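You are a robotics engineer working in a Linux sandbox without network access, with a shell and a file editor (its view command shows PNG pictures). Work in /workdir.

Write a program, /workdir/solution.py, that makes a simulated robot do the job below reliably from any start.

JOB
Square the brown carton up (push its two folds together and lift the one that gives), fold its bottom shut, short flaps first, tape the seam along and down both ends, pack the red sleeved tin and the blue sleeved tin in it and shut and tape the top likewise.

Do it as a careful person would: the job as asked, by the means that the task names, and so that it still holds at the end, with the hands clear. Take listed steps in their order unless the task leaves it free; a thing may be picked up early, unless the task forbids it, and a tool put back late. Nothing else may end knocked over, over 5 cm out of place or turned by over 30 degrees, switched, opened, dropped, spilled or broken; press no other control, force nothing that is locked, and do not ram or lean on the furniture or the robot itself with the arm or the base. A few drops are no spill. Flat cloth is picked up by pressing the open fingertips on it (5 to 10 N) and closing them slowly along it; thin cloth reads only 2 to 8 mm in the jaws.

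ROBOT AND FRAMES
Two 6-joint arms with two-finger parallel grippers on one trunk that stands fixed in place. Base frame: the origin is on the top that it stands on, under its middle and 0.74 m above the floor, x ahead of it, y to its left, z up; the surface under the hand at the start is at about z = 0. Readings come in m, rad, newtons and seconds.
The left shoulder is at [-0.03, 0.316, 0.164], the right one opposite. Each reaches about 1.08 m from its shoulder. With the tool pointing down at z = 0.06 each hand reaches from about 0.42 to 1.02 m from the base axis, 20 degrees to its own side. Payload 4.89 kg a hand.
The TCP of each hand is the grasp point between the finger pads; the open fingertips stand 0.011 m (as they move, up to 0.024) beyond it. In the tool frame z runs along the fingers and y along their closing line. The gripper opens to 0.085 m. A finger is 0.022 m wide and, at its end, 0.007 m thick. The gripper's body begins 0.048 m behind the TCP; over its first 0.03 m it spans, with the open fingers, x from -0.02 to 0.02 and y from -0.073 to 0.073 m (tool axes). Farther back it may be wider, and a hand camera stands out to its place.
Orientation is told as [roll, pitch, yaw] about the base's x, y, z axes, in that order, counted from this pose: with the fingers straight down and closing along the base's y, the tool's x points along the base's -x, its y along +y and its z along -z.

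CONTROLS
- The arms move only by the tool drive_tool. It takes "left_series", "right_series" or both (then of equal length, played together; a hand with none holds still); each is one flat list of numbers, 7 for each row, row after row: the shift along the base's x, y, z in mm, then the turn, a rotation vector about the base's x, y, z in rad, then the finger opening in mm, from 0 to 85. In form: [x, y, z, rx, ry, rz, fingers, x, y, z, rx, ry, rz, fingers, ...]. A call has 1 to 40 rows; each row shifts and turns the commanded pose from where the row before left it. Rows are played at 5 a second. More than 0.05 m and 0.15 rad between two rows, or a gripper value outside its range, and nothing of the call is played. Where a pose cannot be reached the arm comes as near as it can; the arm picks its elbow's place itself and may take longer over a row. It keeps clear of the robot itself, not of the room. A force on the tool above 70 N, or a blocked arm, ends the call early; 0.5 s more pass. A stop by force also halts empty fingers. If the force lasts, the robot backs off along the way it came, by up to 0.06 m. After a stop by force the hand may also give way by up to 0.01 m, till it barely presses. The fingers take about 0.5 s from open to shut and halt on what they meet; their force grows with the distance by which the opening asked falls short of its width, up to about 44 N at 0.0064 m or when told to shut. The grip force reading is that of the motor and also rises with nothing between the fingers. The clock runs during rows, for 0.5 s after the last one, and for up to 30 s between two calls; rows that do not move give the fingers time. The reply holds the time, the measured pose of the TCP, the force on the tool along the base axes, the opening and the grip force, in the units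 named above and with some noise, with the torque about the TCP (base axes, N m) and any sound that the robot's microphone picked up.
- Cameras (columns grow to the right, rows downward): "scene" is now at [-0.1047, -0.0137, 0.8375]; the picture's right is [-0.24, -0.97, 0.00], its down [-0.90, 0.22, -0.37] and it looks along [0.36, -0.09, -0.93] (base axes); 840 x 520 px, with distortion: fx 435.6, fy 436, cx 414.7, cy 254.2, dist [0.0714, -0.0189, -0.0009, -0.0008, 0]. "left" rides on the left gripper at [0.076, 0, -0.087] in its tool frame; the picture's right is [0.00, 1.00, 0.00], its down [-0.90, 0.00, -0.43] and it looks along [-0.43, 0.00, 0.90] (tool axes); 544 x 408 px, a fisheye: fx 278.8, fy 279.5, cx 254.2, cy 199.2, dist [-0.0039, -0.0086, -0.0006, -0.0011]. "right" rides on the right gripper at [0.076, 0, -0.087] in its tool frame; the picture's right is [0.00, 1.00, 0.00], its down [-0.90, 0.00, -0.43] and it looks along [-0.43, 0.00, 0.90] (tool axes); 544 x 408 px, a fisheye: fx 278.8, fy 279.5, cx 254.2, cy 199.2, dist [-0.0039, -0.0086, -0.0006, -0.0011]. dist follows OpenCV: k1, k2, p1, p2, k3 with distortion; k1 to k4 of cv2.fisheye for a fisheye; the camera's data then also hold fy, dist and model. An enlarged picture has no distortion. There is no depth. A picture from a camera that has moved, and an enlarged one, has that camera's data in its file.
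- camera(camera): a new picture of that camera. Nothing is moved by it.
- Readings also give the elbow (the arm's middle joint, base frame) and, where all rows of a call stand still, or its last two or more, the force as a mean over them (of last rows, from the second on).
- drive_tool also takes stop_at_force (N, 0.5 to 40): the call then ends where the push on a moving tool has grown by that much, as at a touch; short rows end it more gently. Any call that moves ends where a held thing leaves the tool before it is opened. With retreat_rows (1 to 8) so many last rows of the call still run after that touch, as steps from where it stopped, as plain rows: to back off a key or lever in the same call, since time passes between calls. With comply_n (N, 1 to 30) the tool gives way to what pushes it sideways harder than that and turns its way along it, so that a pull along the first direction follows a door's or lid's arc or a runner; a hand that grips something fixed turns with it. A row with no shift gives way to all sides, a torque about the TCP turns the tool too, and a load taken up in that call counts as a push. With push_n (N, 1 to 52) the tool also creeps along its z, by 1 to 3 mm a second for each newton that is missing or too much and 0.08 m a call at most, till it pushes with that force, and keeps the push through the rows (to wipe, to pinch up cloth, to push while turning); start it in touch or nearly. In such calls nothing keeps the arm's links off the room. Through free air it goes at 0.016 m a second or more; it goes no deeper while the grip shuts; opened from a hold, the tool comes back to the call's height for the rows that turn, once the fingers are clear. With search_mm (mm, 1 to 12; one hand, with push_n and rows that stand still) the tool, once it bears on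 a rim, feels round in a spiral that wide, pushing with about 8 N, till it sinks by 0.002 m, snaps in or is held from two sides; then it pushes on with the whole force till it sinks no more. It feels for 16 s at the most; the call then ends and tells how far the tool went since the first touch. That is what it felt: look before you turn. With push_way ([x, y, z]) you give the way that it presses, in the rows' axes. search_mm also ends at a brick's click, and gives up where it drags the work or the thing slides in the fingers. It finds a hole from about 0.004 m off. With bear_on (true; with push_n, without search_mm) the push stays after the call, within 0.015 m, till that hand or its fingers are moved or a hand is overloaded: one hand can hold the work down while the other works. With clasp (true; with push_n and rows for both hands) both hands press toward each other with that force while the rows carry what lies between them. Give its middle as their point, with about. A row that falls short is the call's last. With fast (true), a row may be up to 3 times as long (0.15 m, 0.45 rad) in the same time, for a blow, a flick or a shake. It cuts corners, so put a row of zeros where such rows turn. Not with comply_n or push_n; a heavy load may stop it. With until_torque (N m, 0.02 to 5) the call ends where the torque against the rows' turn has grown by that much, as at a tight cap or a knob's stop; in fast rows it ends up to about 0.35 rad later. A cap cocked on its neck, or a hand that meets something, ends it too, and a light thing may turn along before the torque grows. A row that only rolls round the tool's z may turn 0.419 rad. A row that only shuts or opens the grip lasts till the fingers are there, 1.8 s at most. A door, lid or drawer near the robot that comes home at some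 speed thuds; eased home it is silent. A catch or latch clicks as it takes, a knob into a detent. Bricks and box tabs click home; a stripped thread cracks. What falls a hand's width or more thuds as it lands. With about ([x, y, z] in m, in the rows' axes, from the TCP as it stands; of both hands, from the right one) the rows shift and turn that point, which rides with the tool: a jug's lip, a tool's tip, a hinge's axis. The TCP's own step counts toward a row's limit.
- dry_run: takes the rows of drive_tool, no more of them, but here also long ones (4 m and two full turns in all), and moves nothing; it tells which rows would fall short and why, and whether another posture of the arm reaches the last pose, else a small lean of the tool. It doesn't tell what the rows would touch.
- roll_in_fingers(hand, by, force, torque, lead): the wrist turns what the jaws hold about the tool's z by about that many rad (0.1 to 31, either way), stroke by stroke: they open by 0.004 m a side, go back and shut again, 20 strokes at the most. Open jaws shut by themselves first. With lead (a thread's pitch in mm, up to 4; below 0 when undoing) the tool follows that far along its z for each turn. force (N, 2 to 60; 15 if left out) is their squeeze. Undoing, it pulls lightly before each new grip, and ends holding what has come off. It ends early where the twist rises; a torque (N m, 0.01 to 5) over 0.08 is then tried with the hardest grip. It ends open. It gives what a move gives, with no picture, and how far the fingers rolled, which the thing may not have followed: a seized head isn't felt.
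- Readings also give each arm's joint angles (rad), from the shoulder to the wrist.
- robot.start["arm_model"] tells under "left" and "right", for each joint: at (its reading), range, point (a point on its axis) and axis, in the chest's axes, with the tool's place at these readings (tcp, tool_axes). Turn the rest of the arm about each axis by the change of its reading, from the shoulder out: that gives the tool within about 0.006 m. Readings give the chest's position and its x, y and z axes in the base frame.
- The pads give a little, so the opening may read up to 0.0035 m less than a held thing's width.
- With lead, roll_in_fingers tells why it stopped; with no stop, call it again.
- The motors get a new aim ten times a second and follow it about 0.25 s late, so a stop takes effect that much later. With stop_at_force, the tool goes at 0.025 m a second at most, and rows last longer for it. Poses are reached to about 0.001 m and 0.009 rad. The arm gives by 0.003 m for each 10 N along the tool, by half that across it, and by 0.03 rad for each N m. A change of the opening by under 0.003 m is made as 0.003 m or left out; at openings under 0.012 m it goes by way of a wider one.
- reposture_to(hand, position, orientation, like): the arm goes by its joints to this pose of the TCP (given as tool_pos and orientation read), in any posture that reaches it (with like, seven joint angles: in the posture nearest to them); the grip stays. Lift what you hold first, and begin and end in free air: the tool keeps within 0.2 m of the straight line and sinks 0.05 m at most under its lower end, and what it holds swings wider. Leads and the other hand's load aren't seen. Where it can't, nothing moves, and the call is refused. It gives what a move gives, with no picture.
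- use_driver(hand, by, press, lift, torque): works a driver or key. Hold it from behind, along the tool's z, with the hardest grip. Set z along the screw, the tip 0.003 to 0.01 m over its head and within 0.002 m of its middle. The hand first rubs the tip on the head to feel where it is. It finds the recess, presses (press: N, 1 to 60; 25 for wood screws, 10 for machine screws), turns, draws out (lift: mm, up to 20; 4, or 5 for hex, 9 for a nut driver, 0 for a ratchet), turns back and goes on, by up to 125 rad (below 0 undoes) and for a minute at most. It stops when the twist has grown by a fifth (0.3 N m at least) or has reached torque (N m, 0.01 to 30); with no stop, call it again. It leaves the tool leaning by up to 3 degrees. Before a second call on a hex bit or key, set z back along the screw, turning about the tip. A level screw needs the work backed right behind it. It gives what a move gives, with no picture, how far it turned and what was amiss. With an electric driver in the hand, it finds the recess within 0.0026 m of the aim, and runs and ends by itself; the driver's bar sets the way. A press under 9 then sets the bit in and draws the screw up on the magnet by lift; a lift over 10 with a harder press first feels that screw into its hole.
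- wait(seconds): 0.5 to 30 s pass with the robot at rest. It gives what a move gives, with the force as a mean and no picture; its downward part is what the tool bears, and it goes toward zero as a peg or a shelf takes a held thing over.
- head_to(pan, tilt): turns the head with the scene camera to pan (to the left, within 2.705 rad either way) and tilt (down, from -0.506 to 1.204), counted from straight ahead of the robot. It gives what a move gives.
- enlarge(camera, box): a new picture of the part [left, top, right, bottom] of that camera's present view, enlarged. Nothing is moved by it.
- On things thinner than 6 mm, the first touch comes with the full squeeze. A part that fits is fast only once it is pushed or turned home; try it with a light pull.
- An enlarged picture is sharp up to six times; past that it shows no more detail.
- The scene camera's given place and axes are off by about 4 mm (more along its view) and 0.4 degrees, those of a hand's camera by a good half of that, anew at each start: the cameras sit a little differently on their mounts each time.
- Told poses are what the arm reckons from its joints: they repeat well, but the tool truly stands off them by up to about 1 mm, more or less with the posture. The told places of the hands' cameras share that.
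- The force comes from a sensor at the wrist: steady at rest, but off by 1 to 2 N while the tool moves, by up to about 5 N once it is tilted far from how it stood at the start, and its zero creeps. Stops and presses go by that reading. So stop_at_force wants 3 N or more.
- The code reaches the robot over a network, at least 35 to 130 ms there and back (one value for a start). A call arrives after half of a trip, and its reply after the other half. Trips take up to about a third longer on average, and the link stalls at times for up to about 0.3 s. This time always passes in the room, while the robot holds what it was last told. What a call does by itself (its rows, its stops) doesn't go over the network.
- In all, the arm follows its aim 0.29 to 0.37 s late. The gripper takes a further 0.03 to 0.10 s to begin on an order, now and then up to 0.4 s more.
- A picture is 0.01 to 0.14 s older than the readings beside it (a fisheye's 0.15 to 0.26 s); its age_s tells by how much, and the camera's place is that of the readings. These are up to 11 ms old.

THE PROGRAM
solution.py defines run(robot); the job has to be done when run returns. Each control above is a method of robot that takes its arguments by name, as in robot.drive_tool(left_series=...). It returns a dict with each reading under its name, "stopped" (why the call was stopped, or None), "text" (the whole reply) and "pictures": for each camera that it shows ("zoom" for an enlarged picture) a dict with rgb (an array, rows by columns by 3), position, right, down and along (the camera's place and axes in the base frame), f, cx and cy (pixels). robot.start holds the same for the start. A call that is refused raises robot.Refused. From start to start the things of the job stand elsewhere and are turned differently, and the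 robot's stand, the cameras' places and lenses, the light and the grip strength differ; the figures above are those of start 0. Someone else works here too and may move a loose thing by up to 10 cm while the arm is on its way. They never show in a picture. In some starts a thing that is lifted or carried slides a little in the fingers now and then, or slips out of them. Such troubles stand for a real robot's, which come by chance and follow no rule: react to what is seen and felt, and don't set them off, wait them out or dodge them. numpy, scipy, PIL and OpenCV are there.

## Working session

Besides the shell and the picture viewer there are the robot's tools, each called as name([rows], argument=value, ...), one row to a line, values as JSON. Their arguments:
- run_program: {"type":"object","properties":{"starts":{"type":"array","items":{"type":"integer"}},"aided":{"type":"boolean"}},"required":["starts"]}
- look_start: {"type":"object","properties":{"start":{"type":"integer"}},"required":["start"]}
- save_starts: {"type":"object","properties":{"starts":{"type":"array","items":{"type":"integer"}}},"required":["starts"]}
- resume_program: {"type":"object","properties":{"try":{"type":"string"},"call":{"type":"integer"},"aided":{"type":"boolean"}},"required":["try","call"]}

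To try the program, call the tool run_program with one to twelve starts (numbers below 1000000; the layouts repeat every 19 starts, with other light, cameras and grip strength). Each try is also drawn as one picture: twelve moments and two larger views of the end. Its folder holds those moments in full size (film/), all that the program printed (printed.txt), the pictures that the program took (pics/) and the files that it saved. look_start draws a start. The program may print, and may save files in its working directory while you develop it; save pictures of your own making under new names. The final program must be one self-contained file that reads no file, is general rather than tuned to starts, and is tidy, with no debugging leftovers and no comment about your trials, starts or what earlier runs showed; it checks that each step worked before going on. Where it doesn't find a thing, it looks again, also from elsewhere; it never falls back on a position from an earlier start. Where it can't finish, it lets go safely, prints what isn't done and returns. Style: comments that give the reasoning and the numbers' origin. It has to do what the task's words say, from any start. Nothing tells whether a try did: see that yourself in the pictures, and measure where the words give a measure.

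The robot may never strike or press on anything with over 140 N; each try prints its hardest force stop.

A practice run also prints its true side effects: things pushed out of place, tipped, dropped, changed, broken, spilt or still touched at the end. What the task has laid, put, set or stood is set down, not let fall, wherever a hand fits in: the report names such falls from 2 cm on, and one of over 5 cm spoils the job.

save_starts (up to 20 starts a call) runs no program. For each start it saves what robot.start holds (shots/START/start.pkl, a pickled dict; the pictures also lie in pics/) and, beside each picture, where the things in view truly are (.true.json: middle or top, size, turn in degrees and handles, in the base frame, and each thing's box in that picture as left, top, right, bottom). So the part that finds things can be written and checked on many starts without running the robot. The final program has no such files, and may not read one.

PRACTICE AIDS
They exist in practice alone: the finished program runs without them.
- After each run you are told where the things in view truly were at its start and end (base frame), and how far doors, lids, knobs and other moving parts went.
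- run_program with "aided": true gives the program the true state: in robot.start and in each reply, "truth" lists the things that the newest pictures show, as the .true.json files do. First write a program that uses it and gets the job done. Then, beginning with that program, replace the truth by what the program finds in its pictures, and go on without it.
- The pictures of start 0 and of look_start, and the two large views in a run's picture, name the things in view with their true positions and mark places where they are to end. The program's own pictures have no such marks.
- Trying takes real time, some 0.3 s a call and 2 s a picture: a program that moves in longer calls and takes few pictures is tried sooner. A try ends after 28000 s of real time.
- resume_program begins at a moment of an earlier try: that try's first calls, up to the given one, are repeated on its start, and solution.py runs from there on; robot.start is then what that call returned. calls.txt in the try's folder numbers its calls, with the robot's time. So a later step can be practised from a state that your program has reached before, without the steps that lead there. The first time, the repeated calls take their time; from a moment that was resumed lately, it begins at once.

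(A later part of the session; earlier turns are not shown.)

```bash
cd /workdir; grep -E '^(STEP|  )' runs/057_start51/log.txt | grep -vE 'roller|  find (gun|red|blue|carton)' | cut -c1-190
```

```text
STEP 0 survey real 0
STEP 1 plan real 10
  sites W (320 -18 55.0) T (258 0 25.0) 1 S (194 -60 -68.0) 0.08 gun (180 -200 150.0)
STEP 2 square the carton real 36
  rooms [26]
  rooms [25]
  !!TROUBLE ("a move was stopped (stopped in row 9 (left hand): the force on the tool changed by as much as was asked; the commanded pose now lies on the row's line, as far along as the tool
  again carton (282 -216 -113.0) 0.49 was (283 -216 -113.1) true (281 -216 -113.0)
  carton (278 -216 -112.6) true (281 -216 -113.0)
  again red tin (242 15 99.6) 0.53 was (179 19 98.1) true (245 16 -80.0)
  rooms [24]
  carton (281 -216 -112.8) true (281 -216 -113.0)
  rooms [22]
  again carton (282 -217 -113.5) 0.45 was (281 -216 -112.8) true (281 -216 -113.0)
  again carton (204 -63 -75.4) 0.49 was (194 -60 -68.0) true (208 -63 -76.0)
  carton (208 -61 -76.4) true (208 -63 -76.0)
  rooms [45]
  again carton (203 -63 -75.7) 0.45 was (208 -61 -76.4) true (208 -63 -76.0)
  again carton (197 -61 -68.8) 0.50 was (194 -60 -68.0) true (198 -62 -69.0)
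  carton (196 -62 -68.6) true (198 -62 -69.0)
  rooms [16, 16]
  again carton (198 -60 -68.7) 0.46 was (196 -62 -68.6) true (198 -62 -69.0)
  find_box (256 -117 -62.0) up0 [0, 0, 0, 0] a90 err(-1 -1 0.0) 0.68
  find_box (256 -117 -62.0) up0 [0, 0, 0, 0] a90 err(-1 -1 0.0) 0.68
  BOX (255 -117 -62.3) up0 [0, 0, 0, 0] a90 err(-2 -1 -0.3) bb=1 bw=90
STEP 3 stand it bottom up real 242
  rooms [20, 20]
  find_box (257 -117 -62.0) up0 [0, 0, 0, 0] a90 err(-0 -1 -0.0) 0.62
  find_box (274 -78 -66.2) up-1 [0, 0, 0, 0] a90 err(7 -5 -0.2) 0.70
  BOX (269 -80 -66.5) up-1 [0, 0, 0, 0] a90 err(2 -7 -0.5) bb=1 fb=1 rb=1 rw=86
STEP 4 fold the bottom's short flaps real 288
  rooms [21]
  find_box (265 -80 -67.6) up-1 [0, 0, 0, 0] a90 err(-2 -7 -1.6) 0.52
  find_box (318 -18 -127.3) up-1 [0, 0, 0, 0] a90 err(-5 -7 -2.3) 0.70
  BOX (320 -16 -126.2) up-1 [0, 0, 0, 0] a90 err(-3 -5 -1.2) bb=1 lb=0 rb=1
  rooms [20]
  again gun (191 -588 -9.3) 0.50 was (191 -587 -10.8) true (189 -587 -9.0)
  !!TROUBLE ('no free way',) fetch_gun:1852 move_gun:1843 sliding:1522 floor_way:1513 find_path:211
  find_box (318 -18 -127.3) up-1 [0, 0, 0, 0] a90 err(-5 -7 -2.3) 0.70
  BOX (320 -16 -126.0) up-1 [0, 0, 0, 0] a90 err(-3 -5 -1.0) bb=1 lb=0 rb=1
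  rooms [24, 24]
  find_box (318 -16 -126.0) up-1 [0, 0, 0, 0] a90 err(-5 -5 -1.0) 0.66
  find_box (321 -16 -127.0) up-1 [65, 65, 0, 0] a90 err(-2 -3 -1.0) 0.66
  BOX (321 -16 -126.9) up-1 [69, 66, 0, -3] a90 err(-2 -3 -0.9) bb=-2 rb=66
STEP 5 fold the bottom's long flaps real 445
  rooms [27, 27]
  find_box (320 -16 -126.9) up-1 [69, 66, 0, -3] a90 err(-3 -3 -0.9) 0.59
  rooms [20]
  rooms [18]
  find_box (321 -15 -127.0) up-1 [69, 66, 52, 52] a90 err(-1 -1 1.0) 0.65
  BOX (321 -17 -127.6) up-1 [69, 66, 51, 51] a90 err(-1 -3 0.4) 
STEP 6 tape the bottom real 538
  rooms [15]
  rooms [30]
  find_box (319 -17 -127.6) up-1 [69, 66, 51, 51] a90 err(-4 -2 0.4) 0.60
  rooms [45]
  find_box (335 -11 -118.3) up-1 [69, 66, 90, 90] a90 err(-1 -1 0.7) 0.68
  BOX (333 -16 -120.2) up-1 [69, 66, 90, 90] a90 err(-3 -6 -1.2) 
  TAPE (-1, 0) False
  !!TROUBLE ('no room to take the box by a flap',) steer:1905 steering:1601 best:1370
  !!TROUBLE ('no room to take the box by a flap',) steer:1908 steering:1601 best:1370
  find_box (334 -13 -118.6) up-1 [69, 66, 90, 90] a90 err(-2 -3 0.4) 0.68
  find_box (335 -11 -117.9) up-1 [69, 66, 90, 90] a90 err(-1 -1 1.1) 0.69
  BOX (333 -16 -120.2) up-1 [69, 66, 90, 90] a90 err(-3 -6 -1.2) 
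  TAPE (-1, 0) False
  !!TROUBLE ('no room to take the box by a flap',) steer:1905 steering:1601 best:1370
  !!TROUBLE ('no room to take the box by a flap',) steer:1908 steering:1601 best:1370
  find_box (333 -13 -119.3) up-1 [69, 66, 90, 90] a90 err(-3 -3 -0.3) 0.69
  find_box (334 -12 -118.8) up-1 [69, 66, 90, 90] a90 err(-2 -2 0.2) 0.68
  BOX (333 -16 -120.2) up-1 [69, 66, 90, 90] a90 err(-3 -6 -1.2) 
  TAPE (-1, 0) False
  !!TROUBLE ('no room to take the box by a flap',) steer:1905 steering:1601 best:1370
  !!TROUBLE ('no room to take the box by a flap',) steer:1908 steering:1601 best:1370
  find_box (334 -13 -118.8) up-1 [69, 66, 90, 90] a90 err(-2 -3 0.2) 0.68
  find_box (335 -11 -118.1) up-1 [69, 66, 90, 90] a90 err(-1 -1 0.9) 0.69
  BOX (333 -16 -120.2) up-1 [69, 66, 90, 90] a90 err(-3 -6 -1.2) 
  TAPE (-1, 0) False
  !!TROUBLE ('no room to take the box by a flap',) steer:1905 steering:1601 best:1370
  !!TROUBLE ('no room to take the box by a flap',) steer:1908 steering:1601 best:1370
  find_box (335 -11 -118.1) up-1 [69, 66, 90, 90] a90 err(-1 -1 0.9) 0.69
  find_box (335 -11 -118.3) up-1 [69, 66, 90, 90] a90 err(-1 -1 0.7) 0.68
  BOX (333 -16 -120.3) up-1 [69, 66, 90, 90] a90 err(-3 -6 -1.3) 
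  TAPE (-1, 0) False
  rooms [15]
  rooms [26]
  find_box (335 -11 -118.2) up-1 [69, 66, 90, 90] a90 err(-1 -1 0.8) 0.66
  !!TROUBLE ('the left arm fell short',) tape:2072 travel:568 drive:496
  find_box (209 100 -161.0) up-1 [69, 66, 90, 90] a90 err(-128 110 -42.0) 0.45
  !!TROUBLE ('the right arm fell short',) let_go:1774 withdraw:535 drive:496
```

View /workdir/runs/057_start51/film.png

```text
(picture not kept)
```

```bash
cd /workdir; awk '/^STEP 6/{f=1} f' runs/057_start51/log.txt | sed -n '8,92p' | sed 's/accomplish:[0-9]*\///; s/_press:[0-9]*\/press:[0-9]*/press/' | cut -c1-150; echo; tail -8 runs/057_start51/log.txt | cut -c1-330
```

```text
173 pick:1796/grip:506 t=455 |l p[232,-209,32] F[1.0,-0.7,-0.7] M[0.05,0.32,0.05] w21.8
174 tape:2043/lift:1804 t=457 |l p[231,-208,82] F[0.9,0.1,-5.5] M[-0.03,-0.06,0.06] w21.8
  rooms [30]
175 travel:563/fold_back:587 t=465 |l p[290,385,502] F[0.2,-1.1,-4.9] M[0.16,-0.13,0.09] w21.8
176 begin:574/travel:568 t=468 |r p[354,24,270] F[1.2,1.7,-1.3] M[-0.21,0.22,0.09] w65.5
177 check_in_place:1753/glance:1113 t=468 camera scene
  find_box (319 -17 -127.6) up-1 [69, 66, 51, 51] a90 err(-4 -2 0.4) 0.60
178 tape:2071/hold_down:2066 t=475 |r p[354,25,199] F[0.7,0.5,9.3] M[-0.3,0.26,-0.07] w65.1
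179 press t=476 |r p[354,24,199] F[0.1,1.9,14.1] M[-0.3,0.25,-0.05] w65.5
180 tape:2072/travel:568 t=483 |l p[213,-151,322] F[-0.8,1.3,-6.2] M[-0.04,-0.26,-0.08] w21.8
181 hand_picture:1143/wait:509 t=484 |l p[213,-151,322] F[-0.9,1.2,-6.1] M[-0.03,-0.25,-0.08] w21.8 |r p[354,24,199] F[1.3,0.0,14.8] M[-0.37,0.2,0.09]
182 grip_on_gun:1198/hand_picture:1147 t=484 camera left
  GUN IN HAND roller off [ -6.8485   0.     -24.9367] pitch -0.4
183 tape:2075 t=487 |l p[207,-117,313] F[-0.4,0.2,-5.9] M[0.09,-0.22,-0.02] w21.8
184 tape:2079/stroke:2059 t=489 |l p[221,-97,314] F[-3.4,-3.0,-6.6] M[-0.74,0.01,-0.14] w21.8 H:rip
185 press t=491 |l p[222,-96,314] F[-4.2,-3.0,-5.9] M[-0.82,0.27,-0.24] w21.8
      roller [-113.    -0.2  127.8] F [-4.9  1.1  0. ]
186 tape:2079/stroke:2059 t=493 |l p[223,-96,335] F[-4.4,-3.6,-7.5] M[-0.79,0.19,-0.16] w21.8 H:rip
      roller [-112.3   -0.2  149. ] F [-5.5  0.9 -1.6]
187 tape:2079/stroke:2059 t=496 |l p[223,-96,360] F[-3.6,-3.2,-4.9] M[-0.57,0.07,-0.12] w21.8 H:rip
      roller [-111.3   -1.2  174. ] F [-4.6  0.5  1. ]
188 tape:2081 t=499 |l p[231,-85,381] F[-1.7,-0.2,-6.2] M[0.1,-0.38,0.1] w21.8
189 tape:2082/stroke:2059 t=501 |l p[229,-85,374] F[-1.1,0.9,-6.0] M[0.0,-0.28,-0.02] w21.8
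190 press t=502 |l p[228,-85,372] F[-1.3,0.2,1.0] M[-0.08,-0.31,-0.06] w21.8
191 press t=504 |l p[228,-85,371] F[-2.0,-1.6,2.2] M[-0.45,-0.29,-0.11] w21.8
192 press t=506 |l p[228,-86,370] F[-2.8,-2.2,1.4] M[-0.68,-0.14,-0.18] w21.8
193 press t=507 |l p[227,-85,369] F[-3.5,-3.2,1.9] M[-0.73,-0.21,-0.13] w21.8
194 press t=509 |l p[227,-86,369] F[-3.8,-2.8,4.2] M[-0.67,-0.19,-0.12] w21.8
      roller [-100.1   -0.4  183.2] F [-4.5  0.9 10.1]
195 tape:2082/stroke:2059 t=512 |l p[254,-50,371] F[-1.9,-0.9,6.8] M[-0.49,-0.48,-0.04] w21.8 H:rip
      roller [-68.7  -1.7 185.5] F [-1.8  0.5 12.7]
196 tape:2086 t=513 |r p[354,24,247] F[1.5,1.3,-1.3] M[-0.17,0.26,0.01] w64.4 STOP stopped in row 3 (right hand): the held thing left the tool; the co
197 tape:2086 t=515 |r p[353,24,270] F[1.6,1.8,-1.6] M[-0.24,0.31,0.05] w64.4
198 tape:2087/fold_back:587 t=518 |r p[290,-384,503] F[0.0,-0.4,-0.4] M[0.01,0.05,0.0] w64.4
199 tape:2088/stroke:2059 t=521 |l p[277,-20,371] F[-1.6,-0.2,-3.1] M[-0.11,-0.36,0.06] w21.8
200 press t=523 |l p[277,-19,370] F[-2.1,1.1,3.2] M[-0.19,-0.45,0.07] w21.8 H:rip
201 press t=524 |l p[277,-19,370] F[-1.9,1.1,3.3] M[-0.19,-0.41,0.05] w21.8
202 press t=526 |l p[277,-19,370] F[-2.0,0.7,4.6] M[-0.21,-0.48,0.1] w21.8
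      roller [-49.7  -1.9 185.7] F [-0.6  1.6 10.5]
203 tape:2088/stroke:2059 t=530 |l p[311,24,364] F[-1.6,0.5,3.4] M[-0.82,-0.22,-0.05] w21.8 H:rip,rip
      roller [-23.8  -2.9 185.9] F [-0.5  1.1  9.3]
204 tape:2088/stroke:2059 t=534 |l p[350,75,356] F[-2.7,-0.8,2.4] M[-1.02,-0.21,0.15] w21.8 H:rip,rip
      roller [ 15.7  -3.6 186.1] F [-2.2  1.2  8.3]
205 tape:2088/stroke:2059 t=538 |l p[390,124,344] F[-2.6,-0.2,2.5] M[-1.02,0.08,0.05] w21.8
      roller [ 55.6  -4.4 186.4] F [-1.7  1.5  8.4]
  rooms [45]
206 begin:574/travel:568 t=541 |r p[273,-80,270] F[0.6,0.3,0.2] M[-0.06,0.11,0.01] w64.4
207 tape:2091/hold_down:2066 t=544 |r p[273,-79,199] F[-0.5,0.2,9.5] M[-0.06,0.19,-0.02] w64.8
208 press t=546 |r p[273,-79,199] F[-0.7,-0.5,12.8] M[-0.06,0.19,-0.03] w65.1
209 press t=547 |r p[273,-79,199] F[-0.9,-0.6,15.2] M[-0.03,0.2,-0.02] w65.5
210 tape:2093 t=553 |l p[439,188,309] F[-0.5,2.3,-6.1] M[0.12,-0.34,0.09] w21.8 H:snap
211 tape:2095/stroke:2059 t=555 |l p[435,184,312] F[1.8,5.7,-7.2] M[0.51,-0.79,0.31] w21.8
      roller [111.8  -2.3 168.5] F [ 5.7  1.6 -1.3]
212 tape:2095/stroke:2059 t=557 |l p[435,184,295] F[2.0,5.7,-6.0] M[0.59,-0.72,0.29] w21.8
      roller [112.1  -2.7 151.5] F [ 5.8  1.5 -0.1]
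213 tape:2095/stroke:2059 t=559 |l p[435,184,275] F[2.3,5.4,-6.3] M[0.63,-0.76,0.31] w21.8
      roller [112.1  -2.6 131.2] F [ 5.8  1.  -0.4]
214 tape:2097 t=561 |l p[429,177,281] F[2.0,5.1,-7.2] M[0.45,-0.82,0.31] w21.8
215 tape:2100 t=562 |l p[451,203,278] F[-1.3,1.1,-6.7] M[-0.02,-0.29,0.07] w21.8
216 tape:2101 t=564 |r p[273,-79,270] F[0.3,0.4,-0.3] M[-0.06,0.06,-0.02] w64.4
217 travel:563/fold_back:587 t=567 |r p[290,-385,502] F[-0.5,-0.6,-0.3] M[0.04,0.0,0.04] w64.4
218 put:1820/travel:568 t=576 |l p[224,-205,108] F[0.9,-0.8,-5.1] M[0.07,-0.08,-0.01] w21.8
219 tape:2103/put:1821 t=577 |l p[226,-205,83] F[1.0,-0.6,-5.3] M[0.06,-0.05,0.03] w21.8
220 put:1822/lower:523 t=579 |l p[225,-204,60] F[1.1,0.7,-1.2] M[0.4,0.36,-0.06] w21.8
221 open:1809/grip:506 t=580 |l p[225,-204,58] F[1.0,-0.5,-0.9] M[0.08,0.21,0.02] w50.3
222 put:1823/leave:1815 t=582 |l p[272,-232,116] F[0.7,-1.1,-1.3] M[0.16,0.22,-0.06] w50.3
223 clear_view:1103/fold_back:587 t=587 |l p[290,386,503] F[-0.2,-1.0,0.7] M[0.11,-0.02,0.04] w50.3
224 look:1117/glance:1113 t=587 camera scene
  find_box (335 -11 -118.3) up-1 [69, 66, 90, 90] a90 err(-1 -1 0.7) 0.68
225 box:1212/close_up:1140 t=587 enlarge scene
  BOX (333 -16 -120.2) up-1 [69, 66, 90, 90] a90 err(-3 -6 -1.2) 
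  TAPE (-1, 0) False
  !!TROUBLE ('no room to take the box by a flap',) steer:1905 steering:1601 best:1370
  !!TROUBLE ('no room to take the box by a flap',) steer:1908 steering:1601 best:1370
226 open:1809/grip:506 t=590 |l p[290,386,503] F[0.1,-1.2,0.5] M[0.14,0.01,0.07] w66.2
227 open:1809/grip:506 t=592 |r p[290,-385,502] F[-0.5,-0.3,-0.3] M[0.01,0.01,0.03] w80.3
228 check_in_place:1753/glance:1113 t=592 camera scene
  find_box (334 -13 -118.6) up-1 [69, 66, 90, 90] a90 err(-2 -3 0.4) 0.68
229 let_go:1774/withdraw:535 t=593 |l p[290,386,503] F[0.0,-1.2,0.7] M[0.12,0.01,0.06] w66.2 |r p[290,-385,502] F[-0.4,-0.4,-0.4] M[0.01,0.01,0.02] w8
230 look:1117/glance:1113 t=593 camera scene
  find_box (335 -11 -117.9) up-1 [69, 66, 90, 90] a90 err(-1 -1 1.1) 0.69
231 box:1212/close_up:1140 t=593 enlarge scene
  BOX (333 -16 -120.2) up-1 [69, 66, 90, 90] a90 err(-3 -6 -1.2) 
  TAPE (-1, 0) False
  !!TROUBLE ('no room to take the box by a flap',) steer:1905 steering:1601 best:1370

263 tape:2072/travel:568 t=649 |l p[229,-138,302] F[-1.0,0.8,-6.2] M[-0.03,-0.36,-0.06] w21.8 REACH ached as far as the arm can: row 27 (row 27: the arm would meet the other arm; short by 0.032 m and 0.105 rad)
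  !!TROUBLE ('the left arm fell short',) tape:2072 travel:568 drive:496
264 open:1809/grip:506 t=651 |r p[362,29,200] F[1.9,2.0,-1.1] M[-0.23,0.28,0.1] w82.5
265 check_in_place:1753/glance:1113 t=651 camera scene
  find_box (209 100 -161.0) up-1 [69, 66, 90, 90] a90 err(-128 110 -42.0) 0.45
266 let_go:1774/withdraw:535 t=654 |l p[229,-138,302] F[-0.8,0.7,-6.3] M[-0.03,-0.36,-0.07] w21.8 |r p[364,30,201] F[1.9,2.0,-1.4] M[-0.24,0.32,0.08] w82.5 REACH pproached as far as the arm can: row 1 (row 1: the arm would meet the other arm; short by 0.006 m and 0.0 rad)
  !!TROUBLE ('the right arm fell short',) let_go:1774 withdraw:535 drive:496
267  t=654 camera scene
```

```bash
cd /workdir; awk '/^STEP 6/{f=1} /^STEP 7/{f=0} f' runs/057_start48/log.txt | grep -E 'roller|H:|GUN' | sed 's/accomplish:[0-9]*\///; s/_press:[0-9]*\/press:[0-9]*/press/' | cut -c1-150 | grep -E 'roller|snap'
```

```text
  GUN IN HAND roller off [ 4.7465 -0.0224 -8.329 ] pitch 0.7
      roller [-115.3   -1.8  128.3] F [-5.6 -0.5  0.6]
      roller [-114.6   -0.6  149.3] F [-5.2 -0.4 -0.4]
      roller [-112.8   -0.7  175.1] F [-6.1 -0.4  2.4]
      roller [-94.1  -0.4 186.9] F [-0.5 -0.1  9.8]
      roller [-70.1  -0.9 187.1] F [-1.1 -0.2  9.6]
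      roller [-50.9  -1.  187.8] F [-0.9  0.   9.7]
      roller [-21.2  -0.6 188.1] F [-0.6 -0.5  9.2]
      roller [ 18.4  -0.5 188.6] F [-1.4  0.3  9.4]
      roller [ 58.1  -1.1 189. ] F [-1.6 -0.6  8.4]
      roller [112.9  -1.7 169.6] F [ 5.3 -0.9  0.9]
      roller [113.   -1.1 152.2] F [ 5.  -0.7  1.5]
      roller [113.2  -1.3 132.3] F [ 4.8 -0.9  1.4]
174 tape:2097 t=436 |l p[446,155,295] F[4.3,2.7,-4.0] M[0.57,-0.67,0.03] w22.1 H:snap
```

```bash
cd /workdir; cat > /tmp/g1.py <<'EOF'
import sys; sys.path.insert(0,'dev')
from see import *
ims=[]
for r in sys.argv[1:]:
  for l,D,f in shots(r):
    if l['cam']=='left' and 'grip_on_gun' in l['by']:
        c=FakeCell(l,D); p=picture_of(l,D); tool=c.left.tool
        cam=S.pose(D['position'],np.column_stack([D['right'],D['down'],D['along']]))
        G=tool@np.linalg.inv(S.TAPING_GRIP); t=[t for t in l['truth'] if 'tape gun' in t['name']]
        off=S.apply(np.linalg.inv(G),np.array(t[0]['centre']))-[0,0,0.029] if t else None
        piv=lambda a: G@S.placed(S.TAPING_GRIP[:3,3],S.TAPING_GRIP[:3,3],S.turn(S.Y,a))
        A=np.arange(-4,16,1.); sc=S.OUTLINES['gun'].score(p,np.array([piv(a) for a in A]),0.003)
        print(f[-28:],'true off',None if off is None else off*1000,t and t[0]['yaw'],'best pivot',A[sc.argmax()],np.round(sc,2))
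        rgb=D['rgb'].copy(); overlay(p,rgb,S.OUTLINES['gun'],piv(A[sc.argmax()])); ims.append(rgb)
sheet(ims[-4:],2,640)
EOF
OMP_NUM_THREADS=1 python /tmp/g1.py runs/056_start48 runs/057_start48 runs/057_start51; grep -o "grip_force[^,]*" -m1 runs/057_start51/printed.txt; python - <<'EOF'
import pickle
for r in ('057_start48','057_start51'):
    g=open('/workdir/runs/%s/replies.pkl'%r,'rb'); m=0
    while True:
        try: n,name,x=pickle.load(g)
        except EOFError: break
        if abs(x.get('left_grip_width',0)-0.022)<0.002: m=x['left_grip_force']
    print(r,m)
EOF
```

```text
56_start48/pics/167_left.png true off [-1.6   -1.04  -2.656] -105.0 best pivot 1.0 [0.44 0.46 0.48 0.49 0.49 0.5  0.47 0.44 0.44 0.44 0.44 0.43 0.43 0.41 0.4  0.38 0.37 0.38 0.37 0.36]
56_start48/pics/227_left.png true off [-1.126 -0.413 -2.588] -106.0 best pivot 0.0 [0.44 0.46 0.48 0.49 0.5  0.49 0.47 0.44 0.43 0.44 0.44 0.43 0.42 0.39 0.39 0.38 0.37 0.36 0.35 0.36]
56_start48/pics/285_left.png true off [-3.469 -0.543 -1.716] -108.0 best pivot 1.0 [0.44 0.45 0.46 0.49 0.5  0.51 0.5  0.48 0.45 0.44 0.44 0.43 0.43 0.42 0.41 0.4  0.4  0.39 0.38 0.38]
56_start48/pics/342_left.png true off [-1.586 -0.656 -1.417] -105.0 best pivot 0.0 [0.45 0.46 0.48 0.51 0.51 0.5  0.48 0.44 0.45 0.45 0.44 0.44 0.43 0.4  0.4  0.39 0.38 0.37 0.36 0.36]
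57_start48/pics/172_left.png true off [ 1.537 -0.095 -5.476] -88.0 best pivot 2.0 [0.4  0.41 0.41 0.43 0.46 0.47 0.48 0.47 0.44 0.41 0.41 0.42 0.41 0.4  0.38 0.37 0.37 0.35 0.35 0.34]
57_start48/pics/362_left.png true off [-2.548 -0.537 -5.877] -84.0 best pivot 4.0 [0.41 0.43 0.43 0.44 0.46 0.49 0.52 0.53 0.53 0.52 0.49 0.47 0.46 0.44 0.44 0.43 0.42 0.41 0.41 0.41]
57_start51/pics/212_left.png true off [-12.195  -1.28  -17.974] -63.0 best pivot 15.0 [0.32 0.32 0.32 0.33 0.33 0.33 0.33 0.32 0.33 0.33 0.33 0.32 0.32 0.31 0.31 0.33 0.38 0.41 0.44 0.47]
057_start48 27.4
057_start51 39.0
```

View /workdir/v/a.png

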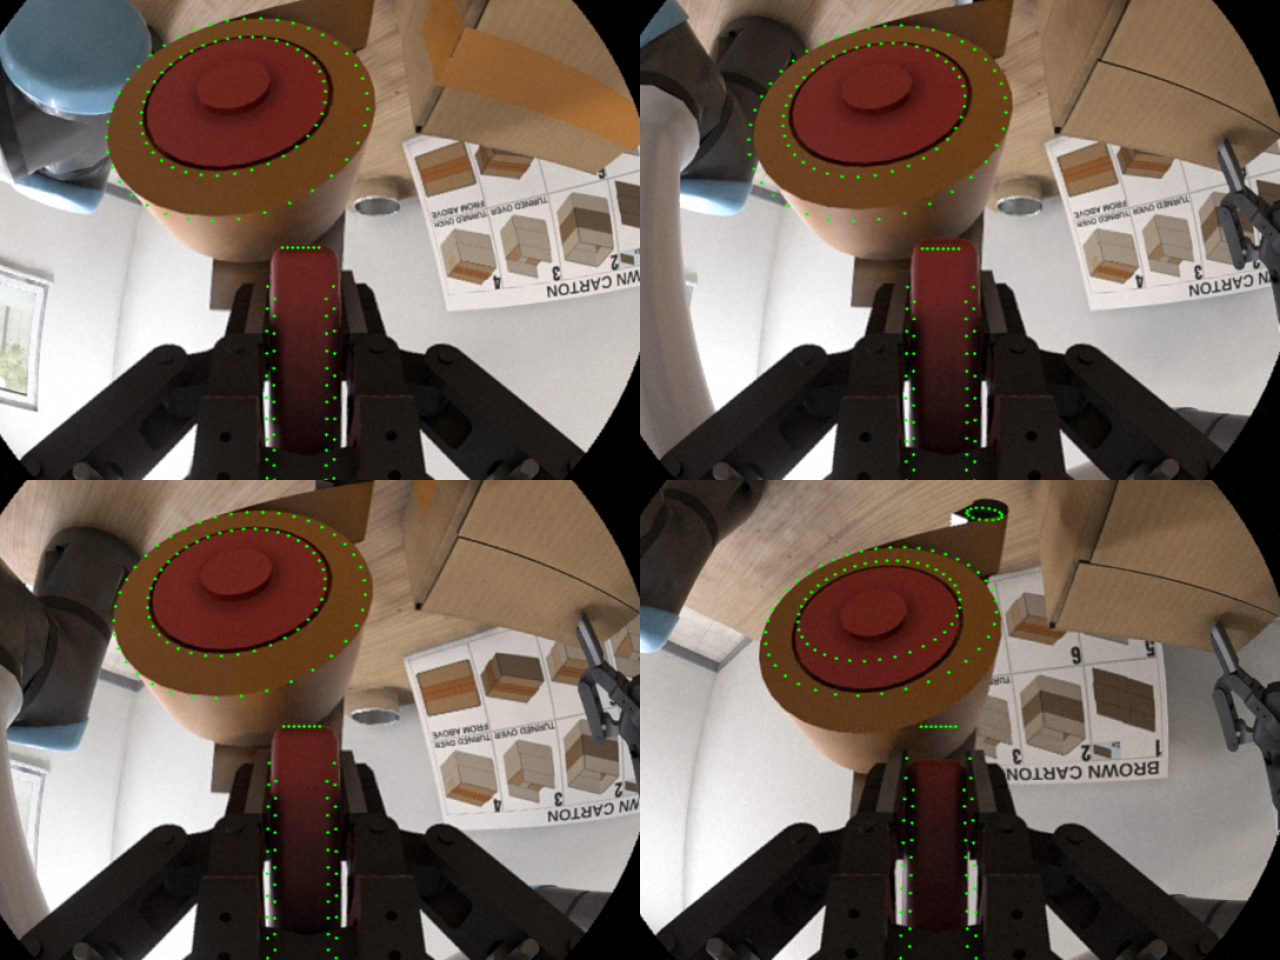

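```bash
cd /workdir; cat > /tmp/g2.py <<'EOF'
import sys; sys.path.insert(0,'dev')
from see import *
ims=[]
for r in sys.argv[1:]:
  for l,D,f in shots(r):
    if l['cam']=='left' and 'grip_on_gun' in l['by']:
        c=FakeCell(l,D); p=picture_of(l,D); tool=c.left.tool
        G=tool@np.linalg.inv(S.TAPING_GRIP); t=[t for t in l['truth'] if 'tape gun' in t['name']]
        off=S.apply(np.linalg.inv(G),np.array(t[0]['centre']))-[0,0,0.029]
        C=np.array([0,0,0.029])
        P=np.array(list(S.product(np.arange(-20,12,2.),np.arange(-30,8,2.),np.arange(-6,24,1.))))
        F=np.array([G@S.placed(C,C+[x/1000,0,z/1000],S.turn(S.Y,a)) for x,z,a in P]); sc=S.OUTLINES['gun'].score(p,F,0.003); o=np.argsort(-sc)[:3]
        print(f[-28:],'true',off*1000,[(P[k].tolist(),round(sc[k],2)) for k in o])
        rgb=D['rgb'].copy(); overlay(p,rgb,S.OUTLINES['gun'],F[o[0]]); ims.append(rgb)
sheet(ims[-2:],2,640)
EOF
OMP_NUM_THREADS=1 python /tmp/g2.py runs/057_start48 runs/057_start51 | sed 's/np.float64//g'
```

```text
57_start48/pics/172_left.png true [ 1.537 -0.095 -5.476] [([10.0, -12.0, -2.0], (0.54)), ([10.0, -12.0, -1.0], (0.53)), ([8.0, -10.0, 1.0], (0.53))]
57_start48/pics/362_left.png true [-2.548 -0.537 -5.877] [([0.0, -4.0, 3.0], (0.54)), ([2.0, -6.0, 2.0], (0.54)), ([0.0, -4.0, 4.0], (0.54))]
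57_start51/pics/212_left.png true [-12.195  -1.28  -17.974] [([-12.0, -14.0, 10.0], (0.59)), ([-14.0, -12.0, 10.0], (0.58)), ([-12.0, -16.0, 9.0], (0.58))]
```

View /workdir/v/a.png

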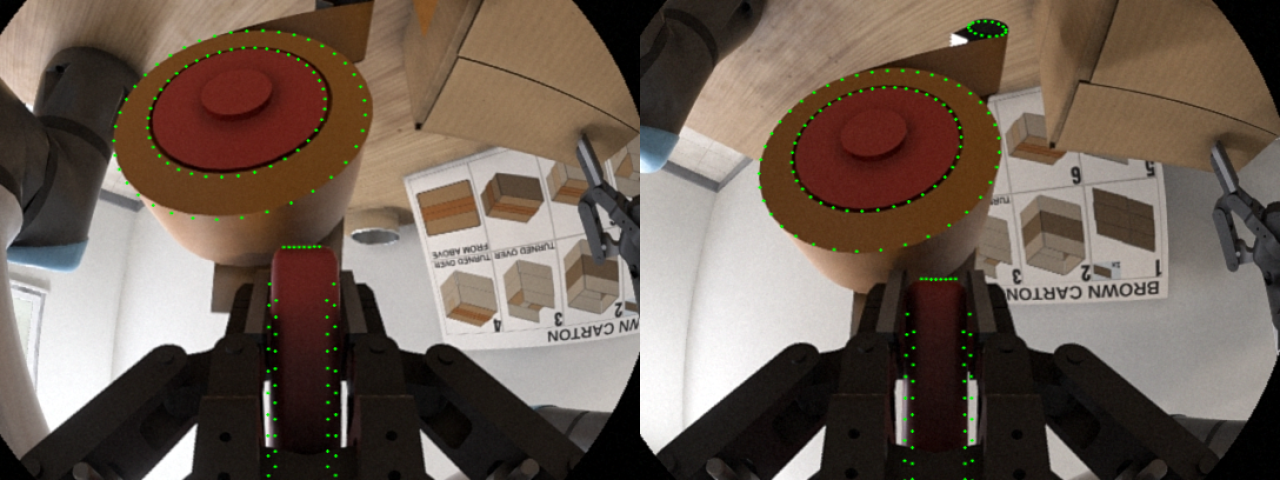

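```bash
cd /workdir; cat > /tmp/g3.py <<'EOF'
import sys; sys.path.insert(0,'dev')
from see import *
names='base shoulder upper elbow fore w1 w2 w3 links fingers cam block'.split()
def replies(r):
    g=open(r+'/replies.pkl','rb')
    while True:
        try: yield pickle.load(g)
        except EOFError: break
def gaps(x):
    A=[S.Arm('left'),S.Arm('right')]
    for a in A: a.read(x)
    (_,a0,a1),(_,b0,b1)=[a.shape(a.joints,a.width) for a in A]
    d=S.segment_distance(a0[:,None],a1[:,None],b0[None],b1[None])-S.RADII[:,None]-S.RADII[None]
    o=np.argsort(d.ravel())[:3]; return [(names[k//12],names[k%12],round(d.ravel()[k]*1000)) for k in o]
if __name__=='__main__':
  low={}
  for r in sorted(glob.glob('runs/05*')):
    try:
      for n,name,x in replies(r):
        if 'left_tool_pos' not in x: continue
        g=gaps(x)
        if 'meet the other' in x['text']: print(r,n,g,[l for l in x['text'].split('\n') if 'meet' in l][0][-150:])
        else:
            for a,b,d in g: low[a,b]=min(low.get((a,b),999),d)
    except FileNotFoundError: pass
  print(sorted([(d,k) for k,d in low.items() if d<70]))
EOF
OMP_NUM_THREADS=1 python /tmp/g3.py; grep -n "def clear" -A32 dev/xlib.py | head -50
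```

```text
runs/057_start51 263 [('w2', 'elbow', 38), ('w3', 'elbow', 45), ('w3', 'upper', 48)] left hand out of reach, approached as far as the arm can: row 27 (row 27: the arm would meet the other arm; short by 0.032 m and 0.105 rad)
runs/057_start51 266 [('w2', 'elbow', 38), ('w3', 'elbow', 44), ('w3', 'upper', 47)] right hand out of reach, approached as far as the arm can: row 1 (row 1: the arm would meet the other arm; short by 0.006 m and 0.0 rad)
[(22, ('fingers', 'fingers')), (24, ('links', 'links')), (26, ('links', 'block')), (28, ('shoulder', 'links')), (30, ('shoulder', 'block')), (37, ('links', 'upper')), (38, ('block', 'block')), (38, ('w2', 'elbow')), (43, ('shoulder', 'fingers')), (44, ('fingers', 'links')), (45, ('w3', 'elbow')), (46, ('w3', 'upper')), (51, ('links', 'cam')), (51, ('links', 'fingers')), (55, ('upper', 'block')), (64, ('block', 'links')), (68, ('links', 'elbow'))]
194:def clear(h,q,qo=None,op=0.085):
195-    if q is None: return (-1,'reach')
196-    m=np.minimum(q-QLO,QHI-q)
197-    if m.min()<0: return (-0.5,'limit%d'%m.argmin())
198-    A,B,r=caps(h,q,op); res=[]
199-    D=segd(A,B,A,B)-r[:,None]-r[None]-OWN; i,j=np.unravel_index(D.argmin(),D.shape); res.append((D[i,j],NAMES[i]+'-'+NAMES[j]))
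200-    D=segd(A,B,*POST[:2])-r[:,None]-POST[2]; i,j=np.unravel_index(D.argmin(),D.shape); res.append((D[i,j],NAMES[i]+'-post'))
201-    D=(np.minimum(A[:,2],B[:,2])-r); D[[0,9]]=9; res.append((D.min(),NAMES[D.argmin()]+'-table'))
202-    if qo is not None:
203-        C,E,s=caps('left' if h=='right' else 'right',qo); D=segd(A,B,C,E)-r[:,None]-s-0.005; i,j=np.unravel_index(D.argmin(),D.shape); res.append((D[i,j],NAMES[i]+'-O'+NAMES[j]))
204-    d=min(res); return (round(float(d[0]),3),d[1])
205-def tiplen(op): return np.interp(op,[0,30,50,70,85],[0.024,0.0236,0.0215,0.017,0.011])
206-def sup(R,op,n,f=None):
207-    P=np.array([[x,s*(op/2000+y),tiplen(op)] for x in(-0.011,0.011) for y in(0,0.007) for s in((f,) if f else(1,-1))])
208-    d=P@R.T@n; return P[d>d.max()-1e-4].mean(0)
209-def balls(A,B,r,n=5):
210-    s=np.linspace(0,1,n)[None,:,None]; return (A[:,None]*(1-s)+B[:,None]*s).reshape(-1,3),np.repeat(r,n),np.repeat(np.arange(len(r)),n)
211-def sdf(P,M,half):
212-    d=np.abs((P-M[:3,3])@M[:3,:3])-half; return np.linalg.norm(np.maximum(d,0),axis=-1)+np.minimum(d.max(-1),0)
213-def leafbox(foot,yc,w=0.21):
214-    R=rot(Y,rad(27)); return T(np.array([foot,yc,0])+R@[0.02,0,0.1485],R),np.array([0.02,w,0.1485])
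215-def room(h,q,boxes,op=0.085):
216-    P,r,k=balls(*caps(h,q,op),n=6); best=(9,'')
217-    for name,(M,half) in boxes.items():
218-        d=sdf(P,M,half)-r; i=d.argmin(); best=min(best,(round(float(d[i]),3),NAMES[k[i]]+'-'+name))
219-    return best
220-def grasp(beta,cam=1,x=-0.045):
221-    b=rad(beta); return T([x,-0.018,0.032],frame([np.sin(b),0,-np.cos(b)],cam*np.array([np.cos(b),0,np.sin(b)])))
222-def gunboxes(G):
223-    return {'roll':(G@T([0.033,0.0095,0.029]),np.array([0.05,0.05,0.029])),'nose':(G@T([0.11,-0.035,0.029]),np.array([0.045,0.028,0.029])),'handle':(G@T([-0.085,-0.018,0.027]),np.array([0.068,0.012,0.02]))}
224-def hold(p,yaw,ln,cam,op):
225-    d=np.array([np.cos(rad(yaw)),np.sin(rad(yaw)),0]); R=frame(lean(-d,rad(ln)),cam*d); return at(p,R,sup(R,op,-Z))
226-
```

```bash
cd /workdir; cat src/a_geo.py
```

```text
"""Erect a flat carton, tape its bottom, pack two tins in it, and tape its top.

Lengths are in metres, design angles in degrees, joint angles in radians. A pose is a 4 x 4 matrix
in the base frame. The file goes from geometry over the arms and the cameras to the job's steps.
"""
import re
from collections import Counter
from contextlib import contextmanager, suppress
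from copy import copy
from functools import partial
from itertools import chain, product

import cv2
import numpy as np
from scipy.ndimage import distance_transform_edt
from scipy.optimize import least_squares
from scipy.spatial.distance import cdist
from scipy.spatial.transform import Rotation

X, Y, Z = np.eye(3)


class Trouble(Exception):
    """A step did not do what it should have done."""


# --------------------------------------------------------------------------------------- geometry

def sin(angle):
    return np.sin(np.radians(angle))


def cos(angle):
    return np.cos(np.radians(angle))


def dot(a, b):
    return np.einsum("...i,...i", a, b)


def norm(v):
    return np.sqrt(dot(v, v))


def unit(v):
    return v / np.asarray(norm(v))[..., None]


def turn(axis, angle):
    return Rotation.from_rotvec(axis * np.radians(angle)).as_matrix()


def axes(z, x):
    """The rotation whose z axis is z and whose x axis is as near to x as it can be."""
    z = unit(z)
    x = unit(x - z * (x @ z))
    return np.column_stack([x, np.cross(z, x), z])


def pose(point, rotation=np.eye(3)):
    result = np.eye(4)
    result[:3, :3], result[:3, 3] = rotation, point
    return result


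def on_table(x, y, yaw):
    return pose([x, y, 0], turn(Z, yaw))


def heading(direction):
    return np.degrees(np.arctan2(direction[1], direction[0]))


def table_place(frame):
    """x, y and yaw of a pose."""
    return np.array([frame[0, 3], frame[1, 3], heading(frame[:3, 0])])


def placed(local, point, rotation):
    """The pose with this rotation that has its own point `local` at `point`."""
    return pose(point - rotation @ local, rotation)


def raised(frame, height):
    return pose(Z * height) @ frame


def shifted(frame, steps):
    """A pose moved over the table by each step: x, y, and a turn about its own middle."""
    frames = np.repeat(frame[None], len(steps), 0)
    frames[:, :3, :3] = Rotation.from_rotvec(np.radians(steps[:, 2:]) * Z).as_matrix() @ frame[:3, :3]
    frames[:, :2, 3] += steps[:, :2]
    return frames


def drawn_back(tool, distance):
    return tool @ pose(-Z * distance)


def inverse(frame):
    return np.linalg.inv(frame)


def apply(frames, points):
    """Points (n x 3, or one) given in one pose or in a stack of poses, in the base frame."""
    points = np.asarray(points, float)
    origin = frames[..., None, :3, 3] if points.ndim > 1 else frames[..., :3, 3]
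    return points @ np.swapaxes(frames[..., :3, :3], -1, -2) + origin


def laid_out(frames, balls):
    """Balls (n x 4: centre, radius) given in each of these poses, in the base frame."""
    centres = apply(np.reshape(frames, (-1, 4, 4)), balls[:, :3])
    return np.concatenate([centres, balls[:, 3:] + 0 * centres[..., :1]], -1)


def twist(a, b):
    return Rotation.from_matrix(b[:3, :3] @ a[:3, :3].T).as_rotvec()


def apart(a, b):
    """Distance and angle (rad) between two poses."""
    return norm(b[:3, 3] - a[:3, 3]), norm(twist(a, b))


def is_near(a, b, distance, angle):
    return (apart(a, b) < np.array([distance, np.radians(angle)])).all()


def blend(a, b, share):
    return pose(a[:3, 3] + (b[:3, 3] - a[:3, 3]) * share,
                Rotation.from_rotvec(twist(a, b) * share).as_matrix() @ a[:3, :3])


def wrapped(angle, period=360):
    return (angle + period / 2) % period - period / 2


def sweep(first, last, step):
    """Both ends and even steps of at most `step` between them."""
    return np.linspace(first, last, int(np.ceil(abs(last - first) / step)) + 1)


def segment_distance(a, b, c, d):
    """Least distance between the segments a-b and c-d."""
    u, v, w = b - a, d - c, a - c
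    uu, uv, vv, uw, vw = dot(u, u) + 1e-12, dot(u, v), dot(v, v) + 1e-12, dot(u, w), dot(v, w)
    s = np.clip((uv * vw - vv * uw) / (uu * vv - uv * uv + 1e-14), 0, 1)
    t = np.clip((uv * s + vw) / vv, 0, 1)
    s = np.clip((uv * t - uw) / uu, 0, 1)
    return norm(w + s[..., None] * u - t[..., None] * v)


def block_distance(points, frame, half):
    """Distance of points from a block given by its middle's pose and half sizes; below 0 inside."""
    x, y, z = (np.abs(points @ axis - frame[:3, 3] @ axis) - size for axis, size in zip(frame[:3, :3].T, half))
    return np.sqrt(sum(np.maximum(beyond, 0) ** 2 for beyond in (x, y, z))) + np.minimum(np.maximum(np.maximum(x, y), z), 0)


def ball_distance(balls, others, far=0.05):
    """For each set of balls (n x k x 4: centre, radius), its least distance from the other balls, up to `far`."""
    flat, others = balls.reshape(-1, 4), others.reshape(-1, 4)
    towards = unit((others.mean(0) - flat.mean(0))[:3])   # what lies far apart along this need not be compared
    fronts, backs = flat @ [*towards, 1], others @ [*towards, -1]
    near, others = np.flatnonzero(fronts > backs.min() - far), others[backs < fronts.max() + far]
    gaps = np.full(len(flat), far)
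    for part in np.array_split(near, len(near) // 200 + 1):
        gaps[part] = (cdist(flat[part, :3], others[:, :3]) - others[:, 3]).min(1, initial=1) - flat[part, 3]
    return np.minimum(gaps, far).reshape(len(balls), -1).min(1)


def find_path(clearance, start, goal, spread, margin):
    """Corners of a path between two points of a configuration space, by two random trees.

    clearance maps points to the room left there. The path keeps `margin`, except near its ends,
    which may be tighter; `spread` is the scale of each coordinate.
    """
    ends = clearance(np.array([start, goal]))

    def length(step):
        return norm(step / spread)

    def is_free(a, b):
        points = np.linspace(a, b, int(length(b - a) / 0.05) + 2)
        ramp = np.minimum(ends[0] + 0.02 * length(points - start), ends[1] + 0.02 * length(points - goal))
        return (clearance(points) > np.minimum(margin, ramp - 0.002)).all()

    def nearest(tree, point):
        return tree[length(np.array([branch[-1] for branch in tree]) - point).argmin()]

    if is_free(start, goal):
        return [start, goal]
    chance = np.random.default_rng(0)
    trees = [[start]], [[goal]]
    for count in range(3000):
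        grown, other = trees[count % 2], trees[1 - count % 2]
        point = start + (goal - start) * chance.random() + chance.normal(0, spread)
        branch = nearest(grown, point)
        point = branch[-1] + (point - branch[-1]) * min(1, 0.7 / length(point - branch[-1]))
        if not is_free(branch[-1], point):
            continue
        grown.append(branch + [point])
        rest = nearest(other, point)
        if is_free(point, rest[-1]):
            path = (grown[-1] + rest[::-1])[::-1 if count % 2 else 1]
            corners, at = [start], 0
            while at < len(path) - 1:
                at = next(k for k in range(len(path) - 1, at, -1) if k == at + 1 or is_free(path[at], path[k]))
                corners.append(path[at])
            return corners
    raise Trouble("no free way")
```

```bash
cd /workdir; cat > /tmp/b4.py <<'EOF'
import sys; sys.path.insert(0,'dev')
from see import *
ims=[]
for r in sys.argv[1:]:
  sh=shots(r)
  for i,(l,D,f) in enumerate(sh):
    if l['cam']=='zoom' and l.get('box') and l['shapes'] and 'short' in l['step']:
        b=box_of(l['box'])
        if b.folded[0]<40: continue
        lp,Dp,_=sh[i-1]; pw=picture_of(lp,Dp); p=picture_of(l,D)
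        print(f[-27:],l['step'][9:15],'whole',['%.3f'%S.fit_box(pw,b.but(folded=fo),(0.018,7))[1] for fo in((65,65,0,0),(0,0,0,0))],'zoom',['%.3f'%S.fit_box(p,b.but(folded=fo),(0.018,7))[1] for fo in((65,65,0,0),(0,0,0,0))])
        b=S.fit_box(p,b.but(folded=(65,65,0,0)),(0.018,7))[0]
        for k in range(2):
            m=[]
            for a in (-6,-3,0,3,6,30,45,57,60,63,66,69,72,75,78):
                x=b.but(folded=b.folded[:k]+(a,)+b.folded[k+1:]); o=S.box_outline(x,p); m.append((o.score(p,x.frame[None],0.003)[0]-0.5)*o.pieces)
            print('  ',k,np.round(np.array(m)-max(m),1))
        rgb=D['rgb'].copy(); overlay(p,rgb,S.box_outline(b,p),b.frame); ims.append(rgb)
sheet(ims[:2],2,640)
EOF
OMP_NUM_THREADS=1 python /tmp/b4.py runs/057_start48 runs/057_start51
```

```text
7_start48/pics/120_zoom.png bottom whole ['0.666', '0.663'] zoom ['0.630', '0.590']
   0 [-2.6 -2.  -0.8 -1.  -1.3 -3.3 -2.8 -0.6 -0.5 -0.6 -0.5 -0.2 -0.1  0.  -0.1]
   1 [-0.9 -1.  -1.  -0.9 -0.2 -0.5 -2.  -1.2 -0.8  0.  -0.  -0.4 -1.4 -1.7 -1.9]
7_start48/pics/301_zoom.png top's  whole ['0.682', '0.682'] zoom ['0.671', '0.578']
   0 [-1.8 -1.7 -1.2 -1.9 -1.5 -1.5 -2.9 -2.7 -1.  -0.   0.  -0.6 -0.8 -1.4 -1.8]
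   1 [-2.7 -1.9 -2.  -1.4 -1.5 -2.8 -2.3 -0.3 -0.2 -0.1 -0.  -0.  -0.2 -0.1  0. ]
7_start48/pics/312_zoom.png top's  whole ['0.691', '0.689'] zoom ['0.665', '0.603']
   0 [-1.9 -1.7 -1.3 -2.  -1.5 -1.8 -3.2 -3.2 -2.1 -0.5  0.  -0.1 -0.6 -1.2 -1.8]
   1 [-2.6 -2.  -1.9 -1.5 -1.6 -2.9 -2.9 -0.5 -0.3 -0.2 -0.1 -0.   0.  -0.1 -0.1]
7_start51/pics/163_zoom.png bottom whole ['0.655', '0.639'] zoom ['0.602', '0.560']
   0 [-2.8 -2.6 -1.6 -2.  -2.2 -2.9 -2.9 -0.6 -0.4 -0.5 -0.5 -0.2 -0.   0.  -0. ]
   1 [-3.4 -3.1 -2.4 -1.8 -2.2 -2.3 -3.1 -2.3 -1.4 -0.2  0.  -0.4 -2.  -2.1 -2.4]
```

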